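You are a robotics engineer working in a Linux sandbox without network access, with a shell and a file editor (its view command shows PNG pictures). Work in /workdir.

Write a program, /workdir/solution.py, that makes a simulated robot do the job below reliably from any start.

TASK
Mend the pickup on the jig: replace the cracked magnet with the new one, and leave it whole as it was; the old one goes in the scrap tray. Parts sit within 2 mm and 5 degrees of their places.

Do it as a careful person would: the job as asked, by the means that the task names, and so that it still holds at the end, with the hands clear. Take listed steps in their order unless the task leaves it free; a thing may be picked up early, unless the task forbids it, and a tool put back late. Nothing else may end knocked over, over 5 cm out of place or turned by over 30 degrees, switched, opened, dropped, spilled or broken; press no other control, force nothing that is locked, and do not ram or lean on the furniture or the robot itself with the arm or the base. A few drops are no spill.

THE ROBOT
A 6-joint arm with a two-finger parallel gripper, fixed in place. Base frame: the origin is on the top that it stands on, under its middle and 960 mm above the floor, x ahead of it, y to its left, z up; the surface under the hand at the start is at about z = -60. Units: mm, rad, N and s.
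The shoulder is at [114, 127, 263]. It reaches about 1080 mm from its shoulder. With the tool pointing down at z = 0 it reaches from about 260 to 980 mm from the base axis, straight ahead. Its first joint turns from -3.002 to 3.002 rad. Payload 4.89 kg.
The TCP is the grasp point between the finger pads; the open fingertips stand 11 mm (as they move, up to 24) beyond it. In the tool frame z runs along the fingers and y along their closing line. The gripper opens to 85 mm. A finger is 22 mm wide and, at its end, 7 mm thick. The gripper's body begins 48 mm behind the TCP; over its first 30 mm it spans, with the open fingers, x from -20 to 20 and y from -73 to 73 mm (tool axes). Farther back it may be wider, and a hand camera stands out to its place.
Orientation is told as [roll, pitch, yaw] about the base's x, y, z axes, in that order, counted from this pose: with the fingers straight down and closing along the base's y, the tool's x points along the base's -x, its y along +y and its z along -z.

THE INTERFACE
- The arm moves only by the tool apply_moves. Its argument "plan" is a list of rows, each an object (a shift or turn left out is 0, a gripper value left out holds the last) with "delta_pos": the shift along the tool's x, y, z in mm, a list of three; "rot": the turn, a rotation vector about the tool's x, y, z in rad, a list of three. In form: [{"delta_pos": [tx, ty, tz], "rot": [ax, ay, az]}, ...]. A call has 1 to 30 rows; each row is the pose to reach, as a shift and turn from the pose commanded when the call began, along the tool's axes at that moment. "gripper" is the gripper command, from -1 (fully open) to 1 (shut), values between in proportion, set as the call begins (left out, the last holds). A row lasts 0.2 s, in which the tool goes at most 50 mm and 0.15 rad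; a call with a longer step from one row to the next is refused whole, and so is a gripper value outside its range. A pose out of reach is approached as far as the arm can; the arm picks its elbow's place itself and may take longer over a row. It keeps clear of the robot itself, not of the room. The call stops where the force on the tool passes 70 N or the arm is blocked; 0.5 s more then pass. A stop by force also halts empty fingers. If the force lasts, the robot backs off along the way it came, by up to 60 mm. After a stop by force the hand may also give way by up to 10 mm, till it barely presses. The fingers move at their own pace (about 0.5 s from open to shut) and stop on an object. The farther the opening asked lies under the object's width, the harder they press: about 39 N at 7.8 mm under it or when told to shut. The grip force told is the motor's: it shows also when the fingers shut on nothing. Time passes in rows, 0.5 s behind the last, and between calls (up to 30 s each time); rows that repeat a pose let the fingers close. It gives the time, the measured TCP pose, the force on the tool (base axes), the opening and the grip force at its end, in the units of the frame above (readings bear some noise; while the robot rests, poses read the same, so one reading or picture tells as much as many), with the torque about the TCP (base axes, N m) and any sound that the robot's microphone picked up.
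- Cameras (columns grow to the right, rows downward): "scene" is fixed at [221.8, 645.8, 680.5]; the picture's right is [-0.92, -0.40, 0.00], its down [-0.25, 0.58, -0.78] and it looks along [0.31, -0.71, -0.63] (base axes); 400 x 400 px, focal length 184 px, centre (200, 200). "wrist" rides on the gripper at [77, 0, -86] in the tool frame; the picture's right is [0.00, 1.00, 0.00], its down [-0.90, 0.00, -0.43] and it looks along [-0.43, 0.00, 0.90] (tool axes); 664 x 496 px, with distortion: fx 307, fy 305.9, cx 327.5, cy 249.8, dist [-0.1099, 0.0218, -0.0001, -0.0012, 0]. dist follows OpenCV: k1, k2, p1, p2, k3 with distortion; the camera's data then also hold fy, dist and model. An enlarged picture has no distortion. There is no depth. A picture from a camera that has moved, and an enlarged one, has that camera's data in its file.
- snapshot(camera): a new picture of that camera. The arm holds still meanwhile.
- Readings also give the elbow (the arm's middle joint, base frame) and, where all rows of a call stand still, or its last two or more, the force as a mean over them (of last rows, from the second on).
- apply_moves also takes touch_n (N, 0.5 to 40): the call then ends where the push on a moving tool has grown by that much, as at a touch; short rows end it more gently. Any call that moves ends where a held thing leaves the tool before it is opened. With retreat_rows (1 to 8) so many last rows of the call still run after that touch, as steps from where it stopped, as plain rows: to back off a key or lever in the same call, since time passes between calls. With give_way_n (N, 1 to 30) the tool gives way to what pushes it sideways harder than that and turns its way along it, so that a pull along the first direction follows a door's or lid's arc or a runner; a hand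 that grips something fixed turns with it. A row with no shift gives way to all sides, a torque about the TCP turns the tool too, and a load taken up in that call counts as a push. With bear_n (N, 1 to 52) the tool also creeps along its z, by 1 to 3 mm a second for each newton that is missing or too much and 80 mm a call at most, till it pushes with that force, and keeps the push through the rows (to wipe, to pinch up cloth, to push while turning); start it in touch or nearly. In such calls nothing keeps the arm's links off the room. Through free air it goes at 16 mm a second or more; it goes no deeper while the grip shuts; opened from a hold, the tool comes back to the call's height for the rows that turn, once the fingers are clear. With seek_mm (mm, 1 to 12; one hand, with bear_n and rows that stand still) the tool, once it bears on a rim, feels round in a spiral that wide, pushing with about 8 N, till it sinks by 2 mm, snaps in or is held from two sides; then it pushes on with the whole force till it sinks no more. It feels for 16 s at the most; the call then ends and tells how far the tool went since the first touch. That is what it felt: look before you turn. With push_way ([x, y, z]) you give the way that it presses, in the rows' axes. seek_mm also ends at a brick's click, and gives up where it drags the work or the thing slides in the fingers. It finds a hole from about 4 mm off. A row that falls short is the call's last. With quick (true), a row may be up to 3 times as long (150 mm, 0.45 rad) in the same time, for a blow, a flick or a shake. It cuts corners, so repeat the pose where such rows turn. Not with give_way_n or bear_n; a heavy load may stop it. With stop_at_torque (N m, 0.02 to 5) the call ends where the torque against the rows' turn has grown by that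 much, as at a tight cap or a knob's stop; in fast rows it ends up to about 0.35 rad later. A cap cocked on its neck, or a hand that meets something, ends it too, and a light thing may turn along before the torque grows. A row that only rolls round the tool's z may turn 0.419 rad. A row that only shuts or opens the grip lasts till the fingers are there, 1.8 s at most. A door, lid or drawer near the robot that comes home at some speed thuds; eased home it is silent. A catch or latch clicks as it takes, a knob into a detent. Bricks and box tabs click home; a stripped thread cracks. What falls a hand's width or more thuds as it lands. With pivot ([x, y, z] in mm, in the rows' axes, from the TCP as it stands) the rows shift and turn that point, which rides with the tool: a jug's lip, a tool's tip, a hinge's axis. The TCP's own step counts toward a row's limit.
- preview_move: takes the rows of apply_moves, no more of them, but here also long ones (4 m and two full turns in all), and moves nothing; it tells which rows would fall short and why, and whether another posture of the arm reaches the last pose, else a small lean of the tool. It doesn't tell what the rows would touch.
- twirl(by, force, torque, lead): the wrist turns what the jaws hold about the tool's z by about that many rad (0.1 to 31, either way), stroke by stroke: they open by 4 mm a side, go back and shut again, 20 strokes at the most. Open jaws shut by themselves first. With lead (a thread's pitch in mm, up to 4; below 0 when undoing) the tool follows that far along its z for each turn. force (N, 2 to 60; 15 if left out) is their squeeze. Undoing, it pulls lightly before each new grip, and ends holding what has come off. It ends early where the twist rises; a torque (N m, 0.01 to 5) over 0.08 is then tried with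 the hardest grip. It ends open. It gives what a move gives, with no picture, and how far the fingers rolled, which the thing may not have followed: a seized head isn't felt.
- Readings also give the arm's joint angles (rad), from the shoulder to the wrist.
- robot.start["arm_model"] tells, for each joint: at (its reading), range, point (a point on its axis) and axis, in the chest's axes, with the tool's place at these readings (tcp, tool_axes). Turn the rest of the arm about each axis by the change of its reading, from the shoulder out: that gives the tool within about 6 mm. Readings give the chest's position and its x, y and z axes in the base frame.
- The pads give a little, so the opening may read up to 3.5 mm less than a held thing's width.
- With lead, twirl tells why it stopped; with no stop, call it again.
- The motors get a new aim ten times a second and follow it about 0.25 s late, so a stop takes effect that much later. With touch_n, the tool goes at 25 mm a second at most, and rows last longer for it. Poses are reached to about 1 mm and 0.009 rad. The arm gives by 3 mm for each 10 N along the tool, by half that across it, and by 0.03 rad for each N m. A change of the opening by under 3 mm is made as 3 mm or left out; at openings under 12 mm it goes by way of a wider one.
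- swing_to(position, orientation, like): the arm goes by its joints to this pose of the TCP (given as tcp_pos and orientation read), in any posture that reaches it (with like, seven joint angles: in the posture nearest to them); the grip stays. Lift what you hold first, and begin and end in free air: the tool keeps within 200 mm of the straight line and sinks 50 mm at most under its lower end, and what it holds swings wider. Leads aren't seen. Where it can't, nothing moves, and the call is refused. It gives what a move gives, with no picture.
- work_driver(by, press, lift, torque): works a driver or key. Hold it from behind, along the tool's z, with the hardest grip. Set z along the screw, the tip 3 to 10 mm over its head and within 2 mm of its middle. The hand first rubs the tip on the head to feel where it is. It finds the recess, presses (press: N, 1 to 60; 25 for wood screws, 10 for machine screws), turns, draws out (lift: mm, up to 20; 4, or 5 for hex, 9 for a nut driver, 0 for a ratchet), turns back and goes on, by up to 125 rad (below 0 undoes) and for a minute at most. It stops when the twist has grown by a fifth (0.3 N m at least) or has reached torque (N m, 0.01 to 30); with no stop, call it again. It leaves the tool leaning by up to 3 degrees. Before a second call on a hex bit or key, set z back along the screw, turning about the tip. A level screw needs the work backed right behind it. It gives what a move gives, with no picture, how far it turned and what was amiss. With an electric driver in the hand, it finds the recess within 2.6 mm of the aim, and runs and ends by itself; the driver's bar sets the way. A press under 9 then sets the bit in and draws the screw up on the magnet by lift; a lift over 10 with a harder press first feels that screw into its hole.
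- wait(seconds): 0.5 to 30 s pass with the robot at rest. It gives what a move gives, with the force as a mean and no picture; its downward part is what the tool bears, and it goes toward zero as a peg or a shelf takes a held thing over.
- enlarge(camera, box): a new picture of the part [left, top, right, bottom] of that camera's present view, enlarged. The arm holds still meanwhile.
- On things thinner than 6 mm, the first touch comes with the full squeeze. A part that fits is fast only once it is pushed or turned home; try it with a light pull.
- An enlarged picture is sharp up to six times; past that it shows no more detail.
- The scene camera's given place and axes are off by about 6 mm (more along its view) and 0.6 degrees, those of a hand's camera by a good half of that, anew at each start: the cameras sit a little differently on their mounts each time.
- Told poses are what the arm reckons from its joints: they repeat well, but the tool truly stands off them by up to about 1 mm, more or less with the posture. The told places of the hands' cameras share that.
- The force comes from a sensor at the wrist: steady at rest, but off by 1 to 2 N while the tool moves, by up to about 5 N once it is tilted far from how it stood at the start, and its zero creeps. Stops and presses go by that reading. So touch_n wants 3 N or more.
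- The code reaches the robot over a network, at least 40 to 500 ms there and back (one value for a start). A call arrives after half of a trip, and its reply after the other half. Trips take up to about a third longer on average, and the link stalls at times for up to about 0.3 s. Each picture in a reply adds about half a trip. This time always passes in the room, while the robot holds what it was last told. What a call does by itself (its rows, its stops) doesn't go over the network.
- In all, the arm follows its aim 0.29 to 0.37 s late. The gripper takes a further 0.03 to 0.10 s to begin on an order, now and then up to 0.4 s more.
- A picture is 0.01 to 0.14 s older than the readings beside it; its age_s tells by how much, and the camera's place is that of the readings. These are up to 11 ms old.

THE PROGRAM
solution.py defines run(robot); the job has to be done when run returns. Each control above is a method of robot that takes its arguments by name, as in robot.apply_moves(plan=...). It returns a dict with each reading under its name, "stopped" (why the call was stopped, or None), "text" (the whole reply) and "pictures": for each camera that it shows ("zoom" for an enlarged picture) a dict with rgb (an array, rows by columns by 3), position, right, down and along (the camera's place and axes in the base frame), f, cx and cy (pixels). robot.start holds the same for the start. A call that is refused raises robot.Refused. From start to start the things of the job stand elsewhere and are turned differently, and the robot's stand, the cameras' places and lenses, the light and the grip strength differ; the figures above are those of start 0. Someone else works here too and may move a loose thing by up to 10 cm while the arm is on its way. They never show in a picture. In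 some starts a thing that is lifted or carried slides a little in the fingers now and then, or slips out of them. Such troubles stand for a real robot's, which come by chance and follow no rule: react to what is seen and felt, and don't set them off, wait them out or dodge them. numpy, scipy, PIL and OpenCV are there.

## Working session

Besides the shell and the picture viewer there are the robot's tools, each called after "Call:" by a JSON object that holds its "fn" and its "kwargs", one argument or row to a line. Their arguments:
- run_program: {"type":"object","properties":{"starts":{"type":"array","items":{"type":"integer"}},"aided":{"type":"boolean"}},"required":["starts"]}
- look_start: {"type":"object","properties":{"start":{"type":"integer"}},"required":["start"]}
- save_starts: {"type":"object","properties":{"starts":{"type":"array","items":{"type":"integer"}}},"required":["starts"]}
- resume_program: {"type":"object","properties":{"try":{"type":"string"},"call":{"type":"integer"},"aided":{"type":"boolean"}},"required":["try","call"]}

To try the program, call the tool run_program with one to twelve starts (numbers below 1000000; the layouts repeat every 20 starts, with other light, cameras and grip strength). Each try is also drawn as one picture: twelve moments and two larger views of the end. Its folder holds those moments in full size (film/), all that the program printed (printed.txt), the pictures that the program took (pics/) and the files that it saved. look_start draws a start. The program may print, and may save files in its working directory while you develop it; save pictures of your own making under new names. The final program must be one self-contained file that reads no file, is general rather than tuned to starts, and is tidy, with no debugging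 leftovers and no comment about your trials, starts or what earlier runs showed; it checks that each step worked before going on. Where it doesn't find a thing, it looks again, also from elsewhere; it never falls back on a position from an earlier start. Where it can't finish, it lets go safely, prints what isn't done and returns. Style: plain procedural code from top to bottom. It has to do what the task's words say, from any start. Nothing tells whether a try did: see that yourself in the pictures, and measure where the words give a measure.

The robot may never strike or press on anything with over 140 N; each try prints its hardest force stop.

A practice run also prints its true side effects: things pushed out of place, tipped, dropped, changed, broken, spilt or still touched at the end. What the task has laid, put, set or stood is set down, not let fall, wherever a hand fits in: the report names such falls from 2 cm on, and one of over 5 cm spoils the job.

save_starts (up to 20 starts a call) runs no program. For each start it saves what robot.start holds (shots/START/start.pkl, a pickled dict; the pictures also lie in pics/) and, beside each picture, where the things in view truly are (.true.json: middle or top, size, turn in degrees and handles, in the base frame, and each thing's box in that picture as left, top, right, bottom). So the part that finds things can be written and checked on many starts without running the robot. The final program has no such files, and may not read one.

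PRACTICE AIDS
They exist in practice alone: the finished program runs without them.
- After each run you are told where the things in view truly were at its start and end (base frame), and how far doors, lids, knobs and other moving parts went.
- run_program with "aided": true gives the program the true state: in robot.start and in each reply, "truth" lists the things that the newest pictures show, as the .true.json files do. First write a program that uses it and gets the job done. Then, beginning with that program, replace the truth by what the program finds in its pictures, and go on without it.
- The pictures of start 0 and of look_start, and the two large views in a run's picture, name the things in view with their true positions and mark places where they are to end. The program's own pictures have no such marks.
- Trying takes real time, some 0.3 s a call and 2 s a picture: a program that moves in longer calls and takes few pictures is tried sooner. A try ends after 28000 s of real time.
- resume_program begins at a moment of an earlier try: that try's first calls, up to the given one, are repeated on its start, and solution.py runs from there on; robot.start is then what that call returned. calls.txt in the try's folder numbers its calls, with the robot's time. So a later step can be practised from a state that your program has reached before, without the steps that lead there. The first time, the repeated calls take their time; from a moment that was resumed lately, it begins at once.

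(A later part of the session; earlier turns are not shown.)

```bash
cd /workdir && cat src/e_models.py src/f_plan.py src/g_move.py
```

```text
# ---------------------------------------------------------------- the things of the job

PLATE_TOP, SPACER_TOP, COIL_TOP, COVER_TOP = 21.0, 25.8, 36.8, 39.0    # over the bench
COIL_ROW = 9.4                                                         # from the jig's middle line
TRAY_SIZE, TRAY_FLOOR = np.array([110.0, 90.0]), 4.0

BOARD_EDGES = np.vstack([outline(109.7, 56.0, 10.5, WARM, FAR, bevel=2.5, step=3.0),
                         outline(109.7, 56.0, 5.0, WARM, NEAR, bevel=2.5, step=3.0)])
SCREW_EDGES = np.vstack([outline(5.7, 5.7, 12.5, WARM, FAR, corner=2.85, at=(x, 0.0), step=1.2)
                         for x in (-41.8, 41.8)])
SPACER_EDGES = np.vstack([outline(12.8, 9.0, 25.7, WARM, FAR, at=(x, y), step=1.2)
                          for x in (-21.4, 21.4) for y in (-11.35, 11.35)])
JIG_EDGES = np.vstack([BOARD_EDGES, SCREW_EDGES])
POLE_EDGES = np.vstack([outline(4.84, 4.84, 11.4, ANY, corner=2.42, at=(x, 0.0), step=1.0)
                        for x in np.linspace(-25.0, 25.0, 6)])
BAR_EDGES = np.vstack([outline(56.8, 12.0, 4.9, ANY, FAR, step=1.2), outline(56.8, 12.0, 4.9, LIGHT, NEAR, step=1.2)])


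def mirrored(kind, x, y, length, width, weight):
    """A patch (kind of surface, middle, size, weight) with its mirror images."""
    return [(kind, a, b, length, width, weight) for a in sorted({x, -x}) for b in sorted({y, -y})]


def slab(kind, length, width):
    """The patches of a plain rectangle: its face, its edges and its surroundings."""
    patches = mirrored("end edge", length / 2, 0, 1, width / 2, 1.2)
    for x in (0, length / 3 - 2):
        patches += mirrored(kind, x, 0, length / 4, max(width - 4, 1), 2)
        patches += mirrored("side edge", x, width / 2, length / 4, 1, 0.7)
    return (patches + mirrored("not " + kind, 0, width / 2 + 4, length, 3, 0.3)
            + mirrored("not " + kind, length / 2 + 4, 0, 3, width, 0.3))


def magnet(name, kind, edges):
    """A bar magnet, with the form that it has when it stands on a long edge and has to be toppled."""
    on_edge = {"name": name, "size": (57.0, 5.0, 12.0), "by_ends": True, "tips": 5.0, "lean": 0.65,
               "pattern": slab(kind, 57, 5), "edges": outline(56.8, 5.0, 11.9, ANY, step=1.2)}
    return {"name": name, "size": (57.0, 12.0, 5.0), "by_ends": False, "tips": 0.8, "on edge": on_edge,
            "rim": 4.8, "catches": ((3.4, "across"), (0.7, "along")), "proud": 1.0, "probes": (-15.0, 15.0),
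            "pattern": slab(kind, 57, 12), "edges": edges}


JIG_PATTERN = (mirrored("steel", 0, 0, 56, 26, 3) + mirrored("not mat", 46, 18, 12, 12, 1)
               + mirrored("steel", 65, 0, 14, 14, 1.5) + mirrored("mat", 0, 38, 100, 10, 1.5)
               + mirrored("mat", 68, 22, 14, 12, 0.7) + mirrored("mat", 86, 0, 10, 20, 0.7))
BLACK_PATTERN = ([patch for x in (5, 15, 25) for patch in mirrored("steel", x, 0, 2, 2, 1)]
                 + [patch for x in (0, 10, 20) for patch in mirrored("not steel", x, 0, 2, 2, 0.7)]
                 + mirrored("mat", 0, 6, 50, 3, 2))

# A part has a size, a pattern that finds it and edges that measure it. It is held by its ends or by its sides,
# with the fingertips `tips` over its underside. On the way into its seat it meets a rim; `catches` tells, from
# which height on, in what way to feel for the way on. Seated, it may stand `proud` at the places `probes`.
COIL = {"size": (64.8, 17.7, 11.0), "by_ends": True, "tips": 2.0,
        "rim": 4.7, "catches": ((3.0, "round"),), "proud": 1.8, "probes": (0.0,)}
COVER = {"name": "cover", "size": (70.0, 40.0, 18.0), "by_ends": False, "tips": 4.0,
         "rim": 15.8, "catches": ((12.0, "round"),), "proud": 3.0, "probes": (0.0,),
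         "pattern": slab("steel", 70, 40), "edges": outline(69.2, 39.2, 18.3, LIGHT, corner=4.5, step=1.5)}
CREAM_COIL = {**COIL, "name": "cream coil", "pattern": slab("cream", 64, 18),
              "edges": np.vstack([POLE_EDGES, outline(64.6, 17.7, 10.9, LIGHT, corner=8.85)])}
BLACK_COIL = {**COIL, "name": "black coil", "pattern": BLACK_PATTERN, "edges": POLE_EDGES}
OLD_MAGNET = magnet("cracked magnet", "rust", outline(56.8, 12.0, 4.9, ANY, step=1.2))
NEW_MAGNET = magnet("new magnet", "steel", BAR_EDGES)
PARTS = (COVER, CREAM_COIL, BLACK_COIL, OLD_MAGNET, NEW_MAGNET)
# ---------------------------------------------------------------- plan views of the bench

def plan_view(view, camera, frame, half, cell):
    """The picture laid flat on the x-y plane of `frame`; NaN where that plane is not seen."""
    x, y = np.meshgrid(np.arange(-half[0], half[0] + 1e-6, cell), np.arange(-half[1], half[1] + 1e-6, cell))
    pixels = project(view, camera, carry(frame, np.stack([x, y, np.zeros_like(x)], -1)))[0]
    rgb = sample(view, pixels)
    rgb[(pixels[..., 1] - view["centre"][1]) / view["f"][1] > FINGER_LINE] = np.nan
    return {"rgb": rgb, "seen": np.isfinite(rgb[..., 0]), "frame": frame, "x": x, "y": y, "cell": cell}


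def bench_colour(rgb):
    """The colour of the dark mat, which fills most of any picture of the bench."""
    colours = rgb[np.abs(rgb[..., 0] - rgb[..., 1]) < 0.14 * (rgb[..., 0] + rgb[..., 1])][::7]
    if len(colours) < 20:
        return np.full(3, 60.0)
    level = colours.mean(1)
    return np.median(colours[level <= np.percentile(level, 65)], 0) + 1.0


def tones(rgb, bench):
    """Brightness as a multiple of the mat's, and warmth (red over blue) with the mat taken as grey."""
    relative = (rgb + 1.0) / bench
    return relative.mean(-1), (relative[..., 0] - relative[..., 2]) / (relative[..., 0] + relative[..., 2])


def surfaces(plan):
    """For each kind of surface, how well every cell of a plan view looks like it, from 0 to 1."""
    def above(value, limit, blur):
        return np.clip(0.5 + (value - limit) / blur, 0.0, 1.0)

    bench = bench_colour(plan["rgb"])
    light, warmth = tones(plan["rgb"], bench)
    redness = tones(plan["rgb"][..., [0, 2, 1]], bench[[0, 2, 1]])[1]
    bright, grey = above(light, 1.8, 0.5), above(0.09, np.abs(warmth), 0.06)
    kinds = {"mat": (1 - bright) * above(0.13, np.abs(warmth), 0.06), "steel": bright * grey,
             "red": above(redness, 0.19, 0.06), "cream": bright * above(0.07, redness, 0.04),
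             "rust": above(0.1, np.abs(redness - 0.135), 0.04) * above(0.8, np.abs(light - 2.0), 0.4)}
    kinds.update({"not " + kind: 1 - image for kind, image in kinds.items()})
    return {kind: np.nan_to_num(image, nan=0.2).astype(np.float32) for kind, image in kinds.items()}


def inside(plan, at, length, width):
    """The cells of a plan view that a rectangle at pose `at` covers."""
    local = carry(inv(levelled(at)) @ levelled(plan["frame"]), np.stack([plan["x"], plan["y"], 0 * plan["x"]], -1))
    return (np.abs(local[..., 0]) <= length / 2) & (np.abs(local[..., 1]) <= width / 2)


def cell_pose(plan, row, column, yaw=0.0):
    return plan["frame"] @ pose(plan["x"][row, column], plan["y"][row, column], rz=yaw)


def edge_kinds(plan):
    """A function of a yaw that tells where a plan view has edges along and across that direction, from 0 to 1."""
    down, right = np.nan_to_num(np.gradient(np.log(plan["rgb"] + 20.0), axis=(0, 1)))
    even, odd = (right ** 2 - down ** 2).mean(-1), 2 * (right * down).mean(-1)
    near = np.ones((int(3.0 / plan["cell"]) | 1,) * 2)

    def kinds(yaw):
        lengthwise = (even * np.cos(2 * yaw) + odd * np.sin(2 * yaw)).astype(np.float32)
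        return {kind: cv2.dilate(np.clip(np.sqrt(np.maximum(sign * lengthwise, 0.0)) / 0.04 - 0.5, 0.0, 1.0), near)
                for kind, sign in (("end edge", 1), ("side edge", -1))}

    return kinds


def match_pattern(plan, pattern, count):
    """The places in a plan view that agree best with a pattern of patches, as (score, pose), best first."""
    kinds, edges_at, cell = surfaces(plan), edge_kinds(plan), plan["cell"]
    rows, columns = plan["x"].shape
    side = int(np.hypot(rows, columns)) + 2
    best, best_yaw = np.zeros((rows, columns), np.float32), np.zeros((rows, columns))
    total = sum(patch[-1] for patch in pattern)
    for degrees in range(-90, 90, 4):
        turn = cv2.getRotationMatrix2D((columns / 2, rows / 2), degrees, 1.0)
        turn[:, 2] += (side - columns) / 2, (side - rows) / 2
        kinds.update(edges_at(np.radians(degrees)))
        turned = {kind: cv2.warpAffine(kinds[kind], turn, (side, side), borderValue=0.2)
                  for kind in {patch[0] for patch in pattern}}
        score = np.zeros((side, side), np.float32)
        for kind, x, y, length, width, weight in pattern:
            mean = cv2.blur(turned[kind], (int(length / cell) | 1, int(width / cell) | 1))
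            score += np.roll(np.log(0.1 + 0.9 * mean), (-round(y / cell), -round(x / cell)), (0, 1)) * (weight / total)
        score = cv2.warpAffine(np.exp(score), turn, (columns, rows), flags=cv2.WARP_INVERSE_MAP | cv2.INTER_LINEAR)
        best_yaw[score > best] = np.radians(degrees)
        best = np.maximum(best, score)
    matches = []
    for _ in range(count):
        row, column = np.unravel_index(np.argmax(best), best.shape)
        matches.append((best[row, column], cell_pose(plan, row, column, best_yaw[row, column])))
        best[np.hypot(plan["x"] - plan["x"][row, column], plan["y"] - plan["y"][row, column]) < 12.0] = 0.0
    return matches


def patch_tones(view, camera, at, z, xs, ys):
    """Brightness and warmth at a grid of points in a thing's own frame."""
    x, y = np.meshgrid(xs, ys)
    pixels = project(view, camera, carry(at, np.stack([x, y, np.full(x.shape, z)], -1)))[0]
    return tones(sample(view, pixels), bench_colour(view["rgb"]))

# ---------------------------------------------------------------- moving the hand

def euler_pose(values):
    matrix = pose(*values[:3])
    matrix[:3, :3] = Rotation.from_euler("xyz", values[3:]).as_matrix()
    return matrix


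def euler_values(matrix):
    return np.r_[matrix[:3, 3], Rotation.from_matrix(matrix[:3, :3]).as_euler("xyz")]


def note(job, reading):
    """Keep a reading, and notice when the part in the hand has gone."""
    job["hand"] = euler_pose(np.r_[reading["tcp_pos"], reading["orientation"]])
    job["width"] = reading["grip_width"]
    job["force"] = np.array(reading["force"], float)
    job["snapped"] = any(line.startswith("heard") and "snap" in line for line in reading["text"].splitlines())
    held = job["held"]
    if held and (job["width"] < held["width"] - 4.0 or "left the tool" in (reading["stopped"] or "")):
        job["held"] = None
        job["places"][held["part"]["name"]] = levelled(job["hand"] @ held["pose"], job["bench"])
        raise Mishap(f"the {held['part']['name']} left the fingers")


def move(job, target, step=40.0, touch=None):
    """Go straight to a pose in rows of `step` mm. With `touch` (N), stop at a touch and tell whether one came."""
    start = euler_values(job["aim"])
    change = euler_values(target) - start
    count = max(1, int(np.ceil(max(np.linalg.norm(change[:3]) / step, np.linalg.norm(change[3:]) / 0.12))))
    to_rest = step > 4.0 and not touch
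    for first in range(0, count, 22):
        aims = [start + change * k / count for k in range(first + 1, min(first + 22, count) + 1)]
        rows = [six(TOOL_AXES @ inv(job["aim"]) @ euler_pose(aim) @ TOOL_AXES) for aim in aims]
        plan = [{"delta_pos": row[:3].tolist(), "rot": row[3:].tolist()} for row in rows]
        if to_rest:
            plan += plan[-1:] * 4    # the arm lags, and has to stand still for a picture
        reading = job["robot"].apply_moves(plan=plan, **({"touch_n": touch} if touch else {}))
        dbg("  move", np.round(euler_values(target), 3), "->", reading["tcp_pos"], reading["orientation"], reading["force"], reading["grip_width"], reading["stopped"] and reading["stopped"][:60], reading["time"], [l for l in reading["text"].splitlines() if l.startswith("heard")])  # DBG
        reached = np.r_[reading["tcp_pos"], reading["orientation"]]
        if reading["stopped"]:       # the robot's aim stays on the line, as far along it as the hand has come
            aims[-1] = start + change * ((reached - start)[:3] @ change[:3]) / max(change[:3] @ change[:3], 1e-6)
        if to_rest:                  # the hand scatters round the robot's aim, so a reading corrects it only in part
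            miss = reached - aims[-1]
            aims[-1] += miss * (1.0 if reading["stopped"] or np.abs(miss / FAR_MISS).max() > 1.0 else 0.3)
        job["aim"] = euler_pose(aims[-1])
        note(job, reading)
        if reading["stopped"]:
            if touch:
                return True
            raise Mishap(f"the arm stopped short: {reading['stopped']}")
    return False


def shift(job, height, step=40.0, touch=None):
    """Go straight up or down."""
    return move(job, raised(job["aim"], height), step, touch)


def go_to_height(job, z, step=40.0, touch=None):
    return shift(job, z - job["aim"][2, 3], step, touch)


def set_opening(job, width):
    if abs(job["width"] - width) > 1.5:
        still = [{"delta_pos": [0.0, 0.0, 0.0], "rot": [0.0, 0.0, 0.0]}]
        note(job, job["robot"].apply_moves(plan=still, gripper=float(1 - 2 * width / WIDE_OPEN)))


def travel(job, target, opening=WIDE_OPEN):
    """Take the empty hand to a pose, up and over whatever stands on the bench."""
    height = max(job["bench"] + CLEAR_HEIGHT, min(target[2, 3], job["aim"][2, 3]))
    if job["aim"][2, 3] < height - 8.0:
        go_to_height(job, height)
    set_opening(job, opening)
    if target[2, 3] < height - 8.0:
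        move(job, raised(target, height - target[2, 3]))
    move(job, target)


def finger_reach(width):
    """How far the fingertips stand beyond the TCP at an opening."""
    return np.interp(width, [0, 12, 18, 30, 42, 55, 70, 85], [24.0, 24.4, 24.2, 23.3, 22.2, 19.9, 16.2, 11.0])


def lowest_fingertip(hand, width):
    """The height of the lowest corner of the fingertips."""
    corners = [(x, side * (width / 2 + 7.0), -finger_reach(width)) for x in (-11.0, 11.0) for side in (-1, 1)]
    return carry(hand, corners)[:, 2].min()


def feel_down(job, expected, beyond):
    """Go down to a touch, slowly near the height of the hand at which it is expected.

    Tells how far over that height the touch came, which is minus `beyond` if none came. An early touch is tried twice.
    """
    if job["aim"][2, 3] < expected + 6.0 or not go_to_height(job, expected + 5.0, 4.0, touch=4.0):
        if not go_to_height(job, expected - beyond, 1.0, touch=4.0):
            return -beyond
    if job["hand"][2, 3] > expected + 2.0:
        shift(job, 2.0, 1.0)
        if not go_to_height(job, expected - beyond, 1.0, touch=4.5):
            return -beyond
    return job["hand"][2, 3] - expected


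# ---------------------------------------------------------------- looking

def camera_of(job, view):
    return view["told"] @ job["mount"]


def viewpoint(job, point, yaw, distance, lean=0.325, aim=0.12):
    """The pose from which the camera sees a point `aim` rad above its axis, clear of the fingers.

    With the usual lean of the hand, the camera is then straight over the point.
    """
    hand = euler_pose([0.0, 0.0, 0.0, 0.0, lean, yaw])
    hand[:3, 3] = point - carry(hand @ job["camera"], distance * np.array([0.0, -np.sin(aim), np.cos(aim)]))
    return hand


def close_up(job, point, span):
    """An enlarged picture, about `span` mm wide, round a point."""
    pixel, depth = project(job["lens"], job["hand"] @ job["camera"], np.asarray(point, float))
    size = np.array(job["lens"]["rgb"].shape[1::-1])
    half = np.clip(span / 2 * job["lens"]["f"][0] / depth, size[0] / 12, size[0] / 2 - 4) * size / size[0]
    middle = np.clip(pixel, half, size - half)
    reading = job["robot"].enlarge(camera="wrist", box=[int(v) for v in np.r_[middle - half, middle + half]])
    return as_view(reading["pictures"]["zoom"])


def overview(job, x, y, height=370.0):
    """A wide picture from over a point of the bench."""
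    x, y = np.array([x, y]) * np.clip(np.hypot(x, y), 380.0, 830.0) / np.hypot(x, y)
    travel(job, viewpoint(job, np.array([x, y, job["bench"]]), SIDEWAYS, height, lean=0.15, aim=0.29))
    return as_view(job["robot"].snapshot(camera="wrist")["pictures"]["wrist"])


def overviews_round(job, place):
    """Wide pictures from over a place and then from round it, each with the point that it looks at."""
    for dx, dy in ((0, 0), (0, -110), (0, 110), (-150, -30), (150, -30)):
        x, y = place[0, 3] + dx, place[1, 3] + dy
        yield overview(job, x, y), x, y


def fit_pose(job, edges, views, guess, slack, reaches):
    """The pose near `guess` at which a model fits some pictures, and the share of its edges found in the worst."""
    def stage(values, index):
        return camera_of(job, views[index]), guess @ pose(*values)

    values, shares = fit_edges(edges, views, stage, slack, reaches)
    return guess @ pose(*values), shares.min()
```

```bash
cd /workdir && cat src/h_find.py
```

```text
# ---------------------------------------------------------------- finding things

ON_THE_LEVEL = (5.0, 5.0, 1e-3, 1e-5, 1e-5, 0.1)    # slack of a pose whose height is known
ANY_WAY = (5.0, 5.0, 6.0, 0.15, 0.15, 0.1)
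A_LITTLE = (0.5, 0.5, 0.5, 0.01, 0.01, 0.01)
SURE, LIKELY = 0.6, 0.33                            # how well the pictures must bear out a find
FROM_AFAR, FROM_NEAR = (5.0, 3.0, 2.0, 1.2, 0.8, 0.6), (2.0, 1.2, 0.8, 0.6)


def find_jig(job):
    """Sweep the arm's reach for the jig, and measure it from straight above."""
    go_to_height(job, max(job["aim"][2, 3], job["bench"] + 380.0))
    for x, y in ((620, 130), (620, -100), (620, 360), (450, 130), (800, 130), (550, -300), (450, 550)):
        view = overview(job, x, y, 490.0)
        plan = plan_view(view, camera_of(job, view), pose(x, y, job["bench"] + 15.0), (450, 260), 2.5)
        for score, rough in match_pattern(plan, JIG_PATTERN, 2):
            if score < 0.72 or np.hypot(*rough[:2, 3]) > 950.0:
                continue
            travel(job, viewpoint(job, rough[:3, 3], SIDEWAYS, 230.0))
            view = close_up(job, rough[:3, 3], 220.0)
            rough = match_pattern(plan_view(view, camera_of(job, view), levelled(rough), (110, 70), 1.0),
                                  JIG_PATTERN, 1)[0][1]
            jig, share = fit_pose(job, BOARD_EDGES, [view], levelled(rough, job["bench"]),
                                  (8.0, 8.0, 20.0, 1e-5, 1e-5, 0.1), (7.0,) + FROM_AFAR)
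            dbg("jig", score, np.round(six(jig), 3), share)  # DBG
            if share > 0.6:
                return pose(*jig[:3, 3], rz=wrap(yaw_of(jig)))
    raise Mishap("the jig is not in sight")


def calibrate(job, jig):
    """Feel the height of the pickup, then find how the camera sits on its mount from views round the jig."""
    top = jig @ pose(z=COVER_TOP + finger_reach(0.0))
    travel(job, raised(top, 40.0), 0.0)
    over = feel_down(job, top[2, 3] + 4.0, 19.0) + 4.0
    if abs(over) > 14.0:
        raise Mishap("the cover is not at the height at which it was seen")
    jig = raised(jig, over)
    job["bench"] = jig[2, 3]
    shift(job, 50.0)
    middle, views = carry(jig, [0.0, 0.0, 12.0]), []
    for turn, lean in ((1.0, 0.0), (0.0, 0.325), (0.0, -0.1), (-1.0, 0.325), (-1.0, -0.15)):
        travel(job, viewpoint(job, middle, yaw_of(jig) + turn * np.pi / 2, 200.0, lean))
        views.append(close_up(job, middle, 170.0))

    def stage(values, index):
        return views[index]["told"] @ pose(*values[:6]), jig @ pose(values[6], values[7], rz=values[8])

    values, shares = fit_edges(JIG_EDGES, views, stage, (4, 4, 4, 0.008, 0.008, 0.008, 5, 5, 0.03),
                               (9.0, 7.0) + FROM_AFAR)
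    dbg("calib", np.round(values, 4), np.round(six(stage(values, 0)[1]), 3), np.round(shares, 2))  # DBG
    if np.median(shares) < 0.55:
        raise Mishap("the views of the jig do not agree")
    job["mount"], job["jig"] = pose(*values[:6]), stage(values, 0)[1]


def map_bench(job):
    """Map the bare mat round the jig, and how far it is from the bench's edge and from bulky things."""
    jig = job["jig"]
    view = overview(job, jig[0, 3], jig[1, 3] - 15.0, 400.0)
    plan = plan_view(view, camera_of(job, view), jig, (300, 200), 2.5)
    taken = cv2.morphologyEx((surfaces(plan)["mat"] < 0.5).astype(np.uint8), cv2.MORPH_CLOSE, np.ones((3, 3)))
    regions = cv2.connectedComponents(1 - taken, connectivity=4)[1]
    near_jig = regions[inside(plan, jig, 200.0, 110.0) & (taken == 0)]
    if not len(near_jig):
        raise Mishap("no bare bench is in sight")
    mat = regions == np.bincount(near_jig).argmax()
    _, blobs, stats, _ = cv2.connectedComponentsWithStats((~mat & ~inside(plan, jig, 160.0, 70.0)).astype(np.uint8))
    bulky = (stats[blobs, cv2.CC_STAT_AREA] * plan["cell"] ** 2 > 6000.0) & (blobs > 0)
    job["map"] = {"plan": plan, "mat": mat & ~inside(plan, jig, 156.0, 62.0),
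                  "outline": cv2.convexHull(np.stack([plan["x"][mat], plan["y"][mat]], 1).astype(np.float32)),
                  "from bulky": cv2.distanceTransform((~bulky).astype(np.uint8), cv2.DIST_L2, 3) * plan["cell"]}
    keep("map", job, view, "", jig)  # DBG


def on_bench(job, at):
    """Whether a place lies on the mapped part of the bench."""
    return cv2.pointPolygonTest(job["map"]["outline"], tuple((inv(job["map"]["plan"]["frame"]) @ at)[:2, 3]), False) > 0


def find_tray(job):
    """The pose of the red scrap tray."""
    for view, x, y in overviews_round(job, job["places"].get("tray", job["jig"])):
        plan = plan_view(view, camera_of(job, view), pose(x, y, job["bench"] + 22.0), (380, 200), 2.0)
        red = cv2.morphologyEx((surfaces(plan)["red"] > 0.5).astype(np.uint8), cv2.MORPH_CLOSE, np.ones((3, 3)))
        red = cv2.morphologyEx(red, cv2.MORPH_OPEN, np.ones((7, 7)))
        for contour in cv2.findContours(red, cv2.RETR_EXTERNAL, cv2.CHAIN_APPROX_SIMPLE)[0]:
            (column, row), sides, degrees = cv2.minAreaRect(contour)
            size = np.array(sorted(sides, reverse=True)) * plan["cell"]
            if np.abs(size - TRAY_SIZE - 8.0).max() < 18.0 and cv2.contourArea(contour) > 0.8 * np.prod(sides):
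                yaw = wrap(np.radians(degrees + (90 if sides[0] < sides[1] else 0)))
                job["places"]["tray"] = levelled(cell_pose(plan, round(row), round(column), yaw), job["bench"])
                dbg("tray", np.round(six(job["places"]["tray"]), 2), size)  # DBG
                return job["places"]["tray"]
    raise Mishap("the scrap tray is not in sight")


def middle_of(part, at):
    return carry(at, [0.0, 0.0, part["size"][2]])


def corner_heights(job, part, at):
    """How high over the bench the corners of a part's underside lie."""
    length, width = part["size"][:2]
    corners = [(x * length / 2, y * width / 2, 0.0) for x in (-1, 1) for y in (-1, 1)]
    return carry(at, corners)[:, 2] - job["bench"]


def lies_flat(job, part, at):
    return corner_heights(job, part, at).max() < 2.8


def grip_on(part, by_ends):
    """The hand's pose in a part's frame when it holds the part, and the width that it then holds."""
    width = part["size"][0 if by_ends else 1]
    return pose(z=part["tips"] + finger_reach(width), rz=SIDEWAYS if by_ends else 0.0), width


def turned_for_wrist(at, by_ends):
    """Of a part's two poses that look alike, the one that the wrist reaches more easily."""
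    return at if abs(wrap(yaw_of(at) - (0.6 if by_ends else 0.0), 2 * np.pi)) <= np.pi / 2 else at @ pose(rz=np.pi)


def view_over_grip(job, part, at, by_ends, height):
    """A picture from over the pose in which the hand would take a part."""
    travel(job, raised(levelled(at, max(at[2, 3], job["bench"])) @ grip_on(part, by_ends)[0], height))
    return close_up(job, middle_of(part, at), 125.0)


def guess_from_above(job, part, view, place):
    """How well a picture from above shows a part near a place, at any height, and the pose that it seems to have."""
    matches = []
    for height in (0.0, 12.0, 24.0, 36.0):
        frame = pose(*place[:2, 3], job["bench"] + height + part["size"][2])
        matches += match_pattern(plan_view(view, camera_of(job, view), frame, (84, 68), 0.8), part["pattern"], 2)
    best = 0.0, None
    for score, top in sorted(matches, key=lambda match: -match[0])[:5]:
        at, share = fit_pose(job, part["edges"], [view], raised(top, -part["size"][2]), ANY_WAY, FROM_AFAR)
        if score > 0.62 and score * share > best[0] and on_bench(job, at):
            best = score * share, turned_for_wrist(at, part["by_ends"])
    return best


def fit_in_depth(job, part, views, guess):
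    """How well pictures from several sides agree on a part near a guess, and on what pose."""
    level = levelled(guess)
    starts = [guess] + [raised(level, rise) for rise in (0.0, 6.0, -6.0, 12.0, -12.0)]
    starts += [raised(level, rise) @ pose(rx=roll, ry=pitch) for rise in (0.0, 7.0, -7.0)
               for roll, pitch in ((0.0, 0.3), (0.0, -0.3), (0.35, 0.0), (-0.35, 0.0))]
    best = 0.0, None
    for start in starts:
        at = fit_pose(job, part["edges"], views, start, ANY_WAY, FROM_AFAR)[0]
        shares = [fit_pose(job, part["edges"], [view], at, A_LITTLE, FROM_NEAR[1:])[1] for view in views]
        agreement = (np.mean(shares) + np.min(shares)) / 2
        if -2.8 < corner_heights(job, part, at).min() < COVER_TOP + 3.0 and agreement > best[0]:
            best = agreement, at
        if best[0] > 0.85:
            break
    return best


def measure_loose(job, part, place):
    """Measure a part that may lie near a place, from above and from two sides.

    Returns how sure the find is (0 to 1), the form in which the part lies, its pose and the picture from above.
    """
    point = np.r_[place[:2, 3], job["bench"] + 10.0]
    travel(job, viewpoint(job, point, SIDEWAYS, 200.0))
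    above = close_up(job, point, 185.0)
    keep("above", job, above, part["name"], place)  # DBG
    forms = [part] + ([part["on edge"]] if "on edge" in part else [])
    guesses = [guess_from_above(job, form, above, place) + (form,) for form in forms]
    dbg("loose", part["name"], [(round(float(g[0]), 2), g[1] is not None and np.round(six(g[1]), 2)) for g in guesses])  # DBG
    best = 0.0, part, None, above
    for likeness, guess, form in sorted(guesses, key=lambda guess: -guess[0]):
        if likeness < 0.5 or best[0] > SURE:
            break
        views = [above] + [view_over_grip(job, form, turned_for_wrist(guess, by_ends), by_ends, 55.0)
                           for by_ends in (not form["by_ends"], form["by_ends"])]
        agreement, at = fit_in_depth(job, form, views, guess)
        for v in views: keep("loose", job, v, part["name"] + ("" if form is part else " on edge"), guess if at is None else at)  # DBG
        dbg("     ", form is part, round(agreement, 2), at is not None and (np.round(six(at), 3), np.round(corner_heights(job, form, at), 1)))  # DBG
        if likeness * agreement > best[0]:
            if lies_flat(job, form, at):
                at = fit_pose(job, form["edges"], views[-1:], levelled(at), ON_THE_LEVEL, FROM_NEAR)[0]
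                at = levelled(at, job["bench"])
            best = likeness * agreement, form, at, above
    return best


def likely_places(job, part):
    """Places at which to look closely for a loose part: where it was last, then what wide pictures suggest."""
    last = job["places"].get(part["name"])
    centre, radius = (job["jig"], 300.0) if last is None else (last, 170.0)
    tried = []
    if last is not None:
        yield last
    for view, x, y in overviews_round(job, centre):
        plan = plan_view(view, camera_of(job, view), pose(x, y, job["bench"] + part["size"][2]), (300, 170), 1.25)
        plan["rgb"][~inside(plan, centre, 2 * radius + 80.0, 2 * radius + 80.0)] = np.nan
        matches = match_pattern(plan, part["pattern"], 3)
        keep("wide", job, view, part["name"], plan["frame"])  # DBG
        dbg("seek", part["name"], [(round(float(a), 2), np.round(six(b)[[0, 1, 5]], 1)) for a, b in matches])  # DBG
        for place in [top for score, top in matches if score > 0.78] + [job["jig"]]:
            new = all(apart(place, other) > 25.0 for other in tried)
            if new and apart(place, centre) < radius and on_bench(job, place):
                tried.append(place)
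                yield place


def find_loose(job, part):
    """The form in which a loose part lies, its pose and a picture of it from above."""
    finds = []
    for place in likely_places(job, part):
        finds.append(measure_loose(job, part, place))
        if finds[-1][0] > SURE:
            break
    sureness, form, at, view = max(finds, key=lambda find: find[0], default=(0.0, None, None, None))
    if sureness < (LIKELY if form is part else SURE):
        raise Mishap(f"the {part['name']} is not in sight")
    job["places"][part["name"]] = at
    return form, at, view


def measure_seated(job, part, seat):
    """The pose of a part that sits in the pickup, seen from over its grip; None if it is not there."""
    view = view_over_grip(job, part, seat, part["by_ends"], 32.0)
    at, share = fit_pose(job, part["edges"], [view], seat, ON_THE_LEVEL, FROM_NEAR)
    dbg("seated", part["name"], np.round(six(inv(seat) @ at), 3), round(share, 2))  # DBG
    keep("seated", job, view, part["name"], seat)  # DBG
    return at if share > 0.5 and matches_seat(at, seat) else None


def matches_seat(at, seat):
    return apart(at, seat) < 2.0 and abs(wrap(yaw_of(at) - yaw_of(seat))) < 0.06


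def hand_room(part):
    """Length and width of the bench that a part and the open fingers round it take up."""
    length, width = part["size"][:2]
    return (length + 32.0, 28.0) if part["by_ends"] else (length, width + 32.0)


def free_spot(job, part):
    """A pose near the jig at which a part can be set down and taken again, with room to spare if there is any."""
    plan = job["map"]["plan"]
    free = job["map"]["mat"].copy()
    for other in PARTS:
        if other["name"] != part["name"] and other["name"] in job["places"]:
            free &= ~inside(plan, job["places"][other["name"]], *hand_room(other))
    for spot in job["bad spots"]:
        free &= ~inside(plan, spot, 60.0, 40.0)
    reach = np.linalg.norm(carry(plan["frame"], np.stack([plan["x"], plan["y"], 0 * plan["x"]], -1)), axis=-1)
    distance = np.hypot(plan["x"], plan["y"]) + 100.0 * ("roll" in part) * (plan["y"] < 0.0)   # room to tilt the hand
    cost = np.full(free.shape, np.inf)
    for margin, berth, penalty in ((10.0, 25.0, 0.0), (7.0, 15.0, 25.0), (4.0, 8.0, 70.0)):
        cells = [int((side + 2 * margin) / plan["cell"]) | 1 for side in hand_room(part)]
        room = (free & (job["map"]["from bulky"] > berth)).astype(np.uint8)
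        fits = (cv2.erode(room, np.ones(cells[::-1]), borderValue=0) > 0) & (reach > 330.0) & (reach < 900.0)
        cost = np.where(fits, np.minimum(cost, distance + penalty), cost)
    if cost.min() > 320.0:
        raise Mishap(f"there is no room on the bench for the {part['name']}")
    return cell_pose(plan, *np.unravel_index(np.argmin(cost), cost.shape))
```

```bash
cd /workdir && cat src/i_handle.py src/j_steps.py
```

```text
# ---------------------------------------------------------------- taking and setting down

def close_on(job, part, at, width):
    """Shut the fingers on a part at a known pose, and check that they hold it as they should."""
    opening = job["width"]
    job["places"][part["name"]] = at
    set_opening(job, 0.0)
    if abs(job["width"] - width) > 2.5:
        set_opening(job, opening)
        raise Mishap(f"the fingers did not get hold of the {part['name']}")
    job["held"] = {"part": part, "width": job["width"], "pose": inv(job["hand"]) @ at}


def take(job, part, at):
    """Grip a level part in its middle. Beside a thin one, the fingertips first feel for what it lies on."""
    grip, width = grip_on(part, part["by_ends"])
    opening = width + 11.0
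    if apart(job["aim"], at) > 15.0:
        travel(job, raised(at @ grip, 50.0), opening)
    set_opening(job, opening)
    move(job, raised(at @ grip, part["size"][2] + 4.0))
    if part["tips"] < 1.0:
        over = feel_down(job, at[2, 3] + finger_reach(opening), 3.0)
        dbg("floor", over)  # DBG
        blocked = abs(over) > 2.0
        if not blocked:
            at = raised(at, over)
            move(job, at @ grip)
    else:
        blocked = move(job, at @ grip, 2.0, touch=5.0)
    if blocked:
        raise Mishap(f"the fingers do not get down beside the {part['name']}")
    close_on(job, part, at, width)


def lift(job):
    """Draw the held part straight up to the height at which it is carried."""
    shift(job, 9.0, 1.5)
    held = job["held"]
    shift(job, max(0.0, CARRY_HEIGHT - corner_heights(job, held["part"], job["hand"] @ held["pose"]).mean()), 8.0)


def carry_over(job, place):
    """Carry the held part to over a place; returns the hand's pose with the part at that place."""
    hand = place @ inv(job["held"]["pose"])
    move(job, raised(hand, job["bench"] + CARRY_HEIGHT - place[2, 3]), 20.0)
    return hand


def release(job):
    """Open the fingers a little, and draw them up clear of the part."""
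    held, job["held"] = job["held"], None
    job["places"][held["part"]["name"]] = levelled(job["hand"] @ held["pose"])
    set_opening(job, held["width"] + 9.0)
    shift(job, held["part"]["size"][2] + 8.0, 6.0)


def set_down(job, place):
    """Set the held part down at a place, by touch."""
    part = job["held"]["part"]
    hand = carry_over(job, place)
    over = feel_down(job, hand[2, 3] + max(0.0, place[2, 3] - lowest_fingertip(hand, job["width"])), 7.0)
    dbg("set down", part["name"], np.round(six(place), 2), over)  # DBG
    if abs(over) > 6.5:
        job["bad spots"].append(place)
        raise Mishap(f"the {part['name']} does not come to rest where it should")
    release(job)


def park(job):
    """Set the held part down on a free spot of the bench."""
    set_down(job, free_spot(job, job["held"]["part"]))


def slanted_grip(part, at, by_ends, aside):
    """The hand's pose and the width held, for a part that may lean: the pads lie flat on it, the hand stays upright."""
    grip, width = grip_on(part, by_ends)
    hand, tips = turned_for_wrist(at, by_ends) @ grip @ pose(aside), pose(z=-finger_reach(width))
    return hand @ tips @ pose(ry=np.arctan2(hand[2, 0], hand[2, 2])) @ inv(tips), width


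def ways_to_grip(job, part, at, view):
    """The ways to take a loose part, as (how much hinders the fingers, by its ends, off its middle), best first."""
    plan = plan_view(view, camera_of(job, view), levelled(at, at[2, 3] + 2.0), (60, 50), 0.5)
    clutter = surfaces(plan)["not mat"] * (1.0 if at[2, 3] < job["bench"] + 18.0 else 0.2)
    options = [(True, aside) for aside in (0.0, -7.0, 7.0)]
    options += [(False, aside) for aside in (0.0, -6.0, 6.0, -12.0, 12.0, -18.0, 18.0)]
    ways = []
    for by_ends, aside in options:
        hand, width = slanted_grip(part, at, by_ends, aside)
        advance = finger_reach(width) - finger_reach(width + 9.0)
        short = max(0.0, job["bench"] - lowest_fingertip(hand @ pose(z=-advance), width + 9.0))
        tips = levelled(hand @ pose(z=-finger_reach(width)))
        under_fingers = inside(plan, tips, 24.0, width + 28.0) & ~inside(plan, tips, 26.0, width + 4.0)
        cost = clutter[under_fingers].mean() + short / (part["size"][2] - part["tips"]) + abs(aside) / 300
        ways.append((cost + 0.05 * (by_ends != part["by_ends"]), by_ends, aside))
    return sorted(ways)


def grip_depth(part, at, hand, width):
    """How far, on average, the pad that reaches less far would cover the face of a part."""
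    size = np.array(part["size"])
    depths = []
    for side in (-0.5, 0.5):
        tips = carry(inv(at) @ hand, [(x, side * width, -finger_reach(width)) for x in np.linspace(-11, 11, 23)])
        tips = tips[(np.abs(tips[:, :2]) < size[:2] / 2 + 2.5).all(1)]
        depths.append(np.clip(size[2] - tips[:, 2], 0.0, size[2]).sum() / max(len(tips), size[1] * 0.8, 1.0))
    return min(depths)


def take_awkward(job, part, at, ways):
    """Grip a part that leans on something or lies close to it; tell whether the fingers got down far enough."""
    for _, by_ends, aside in ways:
        hand, width = slanted_grip(part, at, by_ends, aside)
        advance = finger_reach(width) - finger_reach(width + 9.0)
        ready = hand @ pose(z=part["size"][2] + 12.0)
        travel(job, raised(ready, 25.0), width + 9.0)
        if not move(job, ready, 5.0, touch=4.0):
            move(job, hand @ pose(z=-advance - 1.0), 1.0, touch=3.5)
            move(job, job["aim"] @ pose(z=advance + 0.3))
        depth = grip_depth(part, at, job["hand"], width)
        dbg("awkward", by_ends, aside, depth)  # DBG
        if depth > 0.5 * (part["size"][2] - part["tips"]) + 0.4:
            close_on(job, part, turned_for_wrist(at, by_ends), width)
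            return True
        move(job, job["aim"] @ pose(z=part["size"][2] + 12.0), 5.0)
    return False


def roll_over(job, form, at):
    """Roll a part that lies along the jig onto its next face: take it by its ends, tilt it and let it settle."""
    (length, width, height), lean = form["size"], 0.4
    at = pose(*at[:3, 3], rz=wrap(yaw_of(at)))
    past_middle = min(4.0, (height / 2 - 0.4 - 11.0 * np.sin(lean)) / np.cos(lean))
    hand = at @ pose(z=height / 2, rz=-SIDEWAYS) @ pose(ry=-lean) @ pose(z=finger_reach(length) - past_middle)
    travel(job, hand @ pose(z=35.0), length + 9.0)
    if move(job, hand, 2.0, touch=4.0) and job["hand"][2, 3] > hand[2, 3] + 1.0:
        raise Mishap(f"the fingers do not get down beside the {form['name']}")
    close_on(job, form, at, length)
    middle = (width * np.sin(form["roll"]) + height * np.cos(form["roll"])) / 2
    hand = at @ pose(z=middle, rx=-form["roll"]) @ pose(z=-height / 2) @ inv(job["held"]["pose"])
    hand = raised(hand, max(0.0, job["bench"] - lowest_fingertip(hand, length)))
    shift(job, width / 2 + 8.0, 3.0)
    move(job, raised(hand, 12.0))
    over = feel_down(job, hand[2, 3], 5.0)
    dbg("rolled", form["name"], over)  # DBG
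    release(job)
    shift(job, 40.0)


def clear_round(job, part, at):
    """Move the other loose parts away that lie close to a part."""
    for other in PARTS:
        last = job["places"].get(other["name"])
        if other is not part and last is not None and last[2, 3] < job["bench"] + 18.0 and apart(last, at) < 70.0:
            form, other_at, view = find_loose(job, other)
            if take_awkward(job, form, other_at, ways_to_grip(job, form, other_at, view)):
                lift(job)
                park(job)


def lay_out(job, part):
    """Find a loose part and see to it that it lies upright on the bench with room for the fingers; returns its pose."""
    parked = False
    for _ in range(7):
        form, at, view = find_loose(job, part)
        ways = ways_to_grip(job, form, at, view)
        dbg("ways", [(round(float(a), 2), b, c) for a, b, c in ways[:4]])  # DBG
        roomy = any(way[0] < 0.08 and way[1:] == (form["by_ends"], 0.0) for way in ways)
        if lies_flat(job, form, at) and roomy and form is part:
            return at
        if lies_flat(job, form, at) and roomy and parked:
            roll_over(job, form, at)
        elif take_awkward(job, form, at, ways):
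            lift(job)
            park(job)
            parked = True
        else:
            clear_round(job, part, at)
            raise Mishap(f"the fingers find no room beside the {part['name']}")
    raise Mishap(f"the {part['name']} does not lie upright")


# ---------------------------------------------------------------- putting parts into the pickup

def fetch_over(job, part, seat):
    """Take a loose part and bring it over its seat, with pictures of how it sits in the fingers before and after."""
    take(job, part, lay_out(job, part))
    held = job["held"]
    guess = job["hand"] @ held["pose"]
    view = close_up(job, middle_of(part, guess), 105.0)
    slack = (3.0, 3.0, 1e-3, 1e-5, 1e-5, 0.05) if part["by_ends"] else (5.0, 1.0, 1e-3, 1e-5, 1e-5, 0.02)
    at, first_share = fit_pose(job, part["edges"], [view], guess, slack, FROM_AFAR[1:])
    dbg("held", part["name"], np.round(six(inv(guess) @ at), 3), round(first_share, 2))  # DBG
    keep("held", job, view, part["name"], at)  # DBG
    before_camera = inv(camera_of(job, view)) @ at
    held["pose"] = inv(job["hand"]) @ at
    lift(job)
    carry_over(job, seat)
    view = close_up(job, middle_of(part, job["hand"] @ held["pose"]), 105.0)
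    guess = camera_of(job, view) @ before_camera
    at, share = fit_pose(job, part["edges"], [view], guess, (0.05, 0.05, 4.0, 1e-3, 1e-3, 1e-3), FROM_AFAR[1:])
    dbg("over seat", np.round(six(inv(guess) @ at), 3), round(share, 2), np.round(six(inv(seat) @ at), 3))  # DBG
    keep("held", job, view, part["name"], at)  # DBG
    held["pose"] = inv(job["hand"]) @ at
    if share < 0.45 * first_share or guess[2, 3] - at[2, 3] > 0.55 * (part["size"][2] - part["tips"]):
        raise Mishap(f"the {part['name']} has slid in the fingers")


def slide_in(job, direction):
    """Slide a part that has caught to and fro under light pressure; tell whether it dropped in."""
    start, level = job["aim"], job["hand"][2, 3]
    for reach in (0.9, -0.9, 1.8, -1.8, 2.7, -2.7, 3.6, -3.6):
        move(job, pose(*(reach * direction)) @ raised(start, -1.5), 1.0)
        dropped = job["hand"][2, 3] < level - 0.6
        if dropped or abs(job["force"] @ direction) > 9.0:
            dbg("slid in", reach, dropped, job["force"])  # DBG
            move(job, pose(*((job["hand"] - job["aim"])[:3, 3] @ direction * direction)) @ job["aim"])
            return dropped
    move(job, start, 1.0)
    return False


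def hop_in(job, lowest):
    """Try places round a part that has caught, without dragging it, until the hand gets down to `lowest`."""
    start = raised(job["aim"], 2.0)
    rings = [(radius, 2 * np.pi * (k / count + 0.25)) for radius, count in ((0.8, 4), (1.5, 8), (2.3, 12))
             for k in range(count)]
    for radius, angle in rings:
        go_to_height(job, start[2, 3], 2.0)
        move(job, pose(radius * np.cos(angle), radius * np.sin(angle)) @ start)
        if not go_to_height(job, lowest - 2.5, 1.0, touch=4.5) or job["hand"][2, 3] < lowest:
            dbg("hopped in", radius, round(angle, 2))  # DBG
            return True
        dbg("hop", radius, round(angle, 2), round(job["hand"][2, 3] - lowest, 2))  # DBG
    return False


def lower_into(job, seat):
    """Lower the held part into its seat by touch; where it catches, feel round for the way on."""
    part = job["held"]["part"]
    hand = seat @ inv(job["held"]["pose"])
    home, deepest = hand[2, 3], hand[2, 3] - 6.0
    move(job, raised(hand, job["aim"][2, 3] - home))
    go_to_height(job, home + part["rim"] + 3.0, 3.0, touch=4.0)
    for _ in range(6):
        go_to_height(job, deepest, 1.0, touch=4.5)
        height = job["hand"][2, 3] - home
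        dbg("lower", round(height, 2), np.round(six(inv(seat) @ job["hand"] @ job["held"]["pose"]), 3))  # DBG
        lowest, way = next((catch for catch in part["catches"] if height > catch[0]), (None, None))
        if way is None or height > part["rim"] + 3.0:
            break
        if not (hop_in(job, home + lowest) if way == "round" else slide_in(job, seat[:3, int(way == "across")])):
            break
    if job["hand"][2, 3] - home > part["catches"][0][0]:
        raise Mishap(f"the {part['name']} does not go into its seat")
    go_to_height(job, deepest, 1.0, touch=11.0)
    dbg("pushed", round(job["hand"][2, 3] - home, 2))  # DBG


def feel_top(job, part, at):
    """How much higher than in its seat a part's top stands, felt with the shut fingers from close over it."""
    set_opening(job, 0.0)
    heights = []
    for along in part["probes"]:
        turn = SIDEWAYS if part["by_ends"] else 0.0
        top = at @ pose(along, 0.0, part["size"][2] + finger_reach(0.0), rz=turn)
        move(job, raised(top, 6.0))
        heights.append(feel_down(job, top[2, 3], 4.0))
        shift(job, 6.0, 3.0)
    dbg("top", part["name"], np.round(heights, 2))  # DBG
    return max(heights)


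def is_seated(job, part):
    """Whether a part is seen in its seat, and felt to be down in it."""
    at = measure_seated(job, part, job["seats"][part["name"]])
    return at is not None and -2.0 < feel_top(job, part, at) < part["proud"]


def install(job, part, seat):
    """Put a loose part into its seat."""
    job["tried"].add(part["name"])
    fetch_over(job, part, seat)
    lower_into(job, seat)
    release(job)
    if not is_seated(job, part):
        raise Mishap(f"the {part['name']} does not sit as it should")
# ---------------------------------------------------------------- the steps of the job

def find_pickup(job):
    calibrate(job, find_jig(job))


def find_spare_and_tray(job):
    """Make sure of the new magnet and the tray before anything is taken apart."""
    map_bench(job)
    find_loose(job, NEW_MAGNET)
    find_tray(job)


def take_off(job, part, guess):
    """Lift a part off the pickup, note its seat and park it. If it has slipped before, it may lie elsewhere."""
    name = part["name"]
    map_bench(job)
    at = measure_seated(job, part, job["seats"].get(name, guess))
    if at is not None:
        job["seats"].setdefault(name, at)
        take(job, part, at)
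        lift(job)
        park(job)
    elif name in job["seats"]:
        lay_out(job, part)
    else:
        raise Mishap(f"the {name} is not in the pickup")


def take_cover_off(job):
    take_off(job, COVER, job["jig"] @ pose(z=PLATE_TOP))


def take_coil_off(job, coil):
    """The brightness of the coils' tops tells which row of pins each of them sits on."""
    if "rows" not in job:
        rows = [job["jig"] @ pose(0.0, y, SPACER_TOP) for y in (-COIL_ROW, COIL_ROW)]
        view = view_over_grip(job, coil, job["jig"] @ pose(z=SPACER_TOP), True, 32.0)
        light = [np.nanmedian(patch_tones(view, camera_of(job, view), row, 11.0, np.arange(-20, 21), (-5, 5))[0])
                 for row in rows]
        job["rows"] = {BLACK_COIL["name"]: rows[np.argmin(light)], CREAM_COIL["name"]: rows[np.argmax(light)]}
    take_off(job, coil, job["rows"][coil["name"]])


def find_slot(job):
    """Measure the magnet's seat between the spacers."""
    view = view_over_grip(job, NEW_MAGNET, job["jig"] @ pose(z=PLATE_TOP), False, 32.0)
    jig, share = fit_pose(job, SPACER_EDGES, [view], job["jig"], ON_THE_LEVEL, FROM_NEAR)
    dbg("spacers", np.round(six(inv(job["jig"]) @ jig), 3), share)  # DBG
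    if share < 0.5:
        raise Mishap("the spacers are not in sight")
    job["seats"][NEW_MAGNET["name"]] = jig @ pose(z=PLATE_TOP)


def lies_in_tray(job):
    """Whether the cracked magnet is seen down in the tray."""
    tray = find_tray(job)
    sureness, form, at, _ = measure_loose(job, OLD_MAGNET, tray)
    return (sureness > LIKELY and corner_heights(job, form, at).max() < 18.0
            and (np.abs((inv(tray) @ at)[:2, 3]) < TRAY_SIZE / 2 - 4.0).all())


def scrap_old_magnet(job):
    """Put the cracked magnet in the tray, from its seat or from where it has slipped to, unless it is there."""
    touched = OLD_MAGNET["name"] in job["places"]
    if touched and lies_in_tray(job):
        return
    map_bench(job)
    tray = find_tray(job)
    take(job, OLD_MAGNET, lay_out(job, OLD_MAGNET) if touched else job["seats"][NEW_MAGNET["name"]])
    lift(job)
    set_down(job, tray @ pose(z=TRAY_FLOOR))
    if not lies_in_tray(job):
        raise Mishap("the cracked magnet does not lie in the tray")


def put_in(job, part):
    """Put a part into its seat, unless an earlier attempt has left it there."""
    if part["name"] not in job["tried"] or not is_seated(job, part):
        map_bench(job)
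        install(job, part, job["seats"][part["name"]])


def gather_coils(job):
    """Ease the coils together on their pins so that the cover fits; returns the cover's seat, centred on them."""
    seat, coils = job["seats"][COVER["name"]], (BLACK_COIL, CREAM_COIL)
    opening, together = 48.0, 2 * COIL_ROW + COIL["size"][1]
    hand = levelled(seat, job["bench"] + COIL_TOP - 5.0 + finger_reach(opening))
    travel(job, raised(hand, 14.0), opening)
    if not move(job, hand, 2.0, touch=5.0):
        set_opening(job, together)
        dbg("gathered", job["width"], job["force"])  # DBG
        set_opening(job, opening)
    view = view_over_grip(job, COVER, seat, False, 32.0)
    offsets = []
    for coil in coils:
        at, share = fit_pose(job, POLE_EDGES, [view], job["seats"][coil["name"]], ON_THE_LEVEL, FROM_NEAR)
        dbg("coil", np.round(six(inv(seat) @ at), 3), round(share, 2))  # DBG
        if share < 0.5 or not matches_seat(at, job["seats"][coil["name"]]):
            put_in(job, coil)
            raise Mishap(f"the {coil['name']} was not seen in its seat")
        offsets.append((inv(seat) @ at)[1, 3])
    return seat @ pose(y=np.clip(np.mean(offsets), -0.6, 0.6))


def put_cover_on(job):
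    """Lower the cover over the coils, and press on its top until it clicks and stands as high as at first."""
    seat = job["seats"][COVER["name"]]
    if COVER["name"] not in job["tried"] or not is_seated(job, COVER):
        map_bench(job)
        if COVER["name"] in job["tried"]:
            lay_out(job, COVER)
        install(job, COVER, gather_coils(job))
    for force in (28.0, 38.0):
        shift(job, -25.0, 1.0, touch=force)
        snapped = job["snapped"]
        dbg("press", snapped, job["force"])  # DBG
        shift(job, 6.0, 3.0)
        if feel_top(job, COVER, seat) < (0.9 if snapped else 0.5):
            return
    take(job, COVER, seat)
    raise Mishap("the cover does not click on")


def let_go(job):
    """After a mishap, set down whatever is still held and draw the hand up."""
    for attempt in range(5):
        try:
            if job["held"] and attempt < 3:
                lift(job)
                park(job)
            elif job["held"]:
                shift(job, -CARRY_HEIGHT - 10.0, 2.0, touch=4.0)
                release(job)
            set_opening(job, max(job["width"], 12.0))
            go_to_height(job, max(job["aim"][2, 3], job["bench"] + CLEAR_HEIGHT), 10.0)
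            return
        except (Mishap, job["robot"].Refused) as mishap:
            print(f"While letting go: {mishap}.")


def run(robot):
    job = {"robot": robot, "held": None, "bench": BENCH_GUESS, "mount": np.eye(4), "places": {}, "seats": {},
           "tried": set(), "bad spots": [], "lens": as_view(robot.start["pictures"]["wrist"])}
    note(job, robot.start)
    job["aim"], job["camera"] = job["hand"], inv(job["hand"]) @ job["lens"]["told"]
    steps = [("find the pickup", find_pickup, ()),
             ("find the new magnet and the tray", find_spare_and_tray, ()),
             ("take the cover off", take_cover_off, ()),
             ("take the cream coil off", take_coil_off, (CREAM_COIL,)),
             ("take the black coil off", take_coil_off, (BLACK_COIL,)),
             ("measure the magnet's seat", find_slot, ()),
             ("put the cracked magnet in the scrap tray", scrap_old_magnet, ()),
             ("put the new magnet in", put_in, (NEW_MAGNET,)),
             ("put the black coil back", put_in, (BLACK_COIL,)),
             ("put the cream coil back", put_in, (CREAM_COIL,)),
             ("click the cover on", put_cover_on, ()),
             ("see that the cracked magnet is still in the tray", scrap_old_magnet, ())]
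    for number, (label, step, arguments) in enumerate(steps):
        for _ in range(6):
            try:
                dbg("=====", label)  # DBG
                step(job, *arguments)
                break
            except (Mishap, robot.Refused) as mishap:
                print(f"Trying to {label}: {mishap}.")
                dbg("!!!!!", mishap)  # DBG
                let_go(job)
        else:
            print("Not done: " + "; ".join(left[0] for left in steps[number:]) + ".")
            return
    travel(job, raised(levelled(job["jig"]), 220.0))
    print("Done: the new magnet is in the closed pickup and the cracked one is in the scrap tray.")
```

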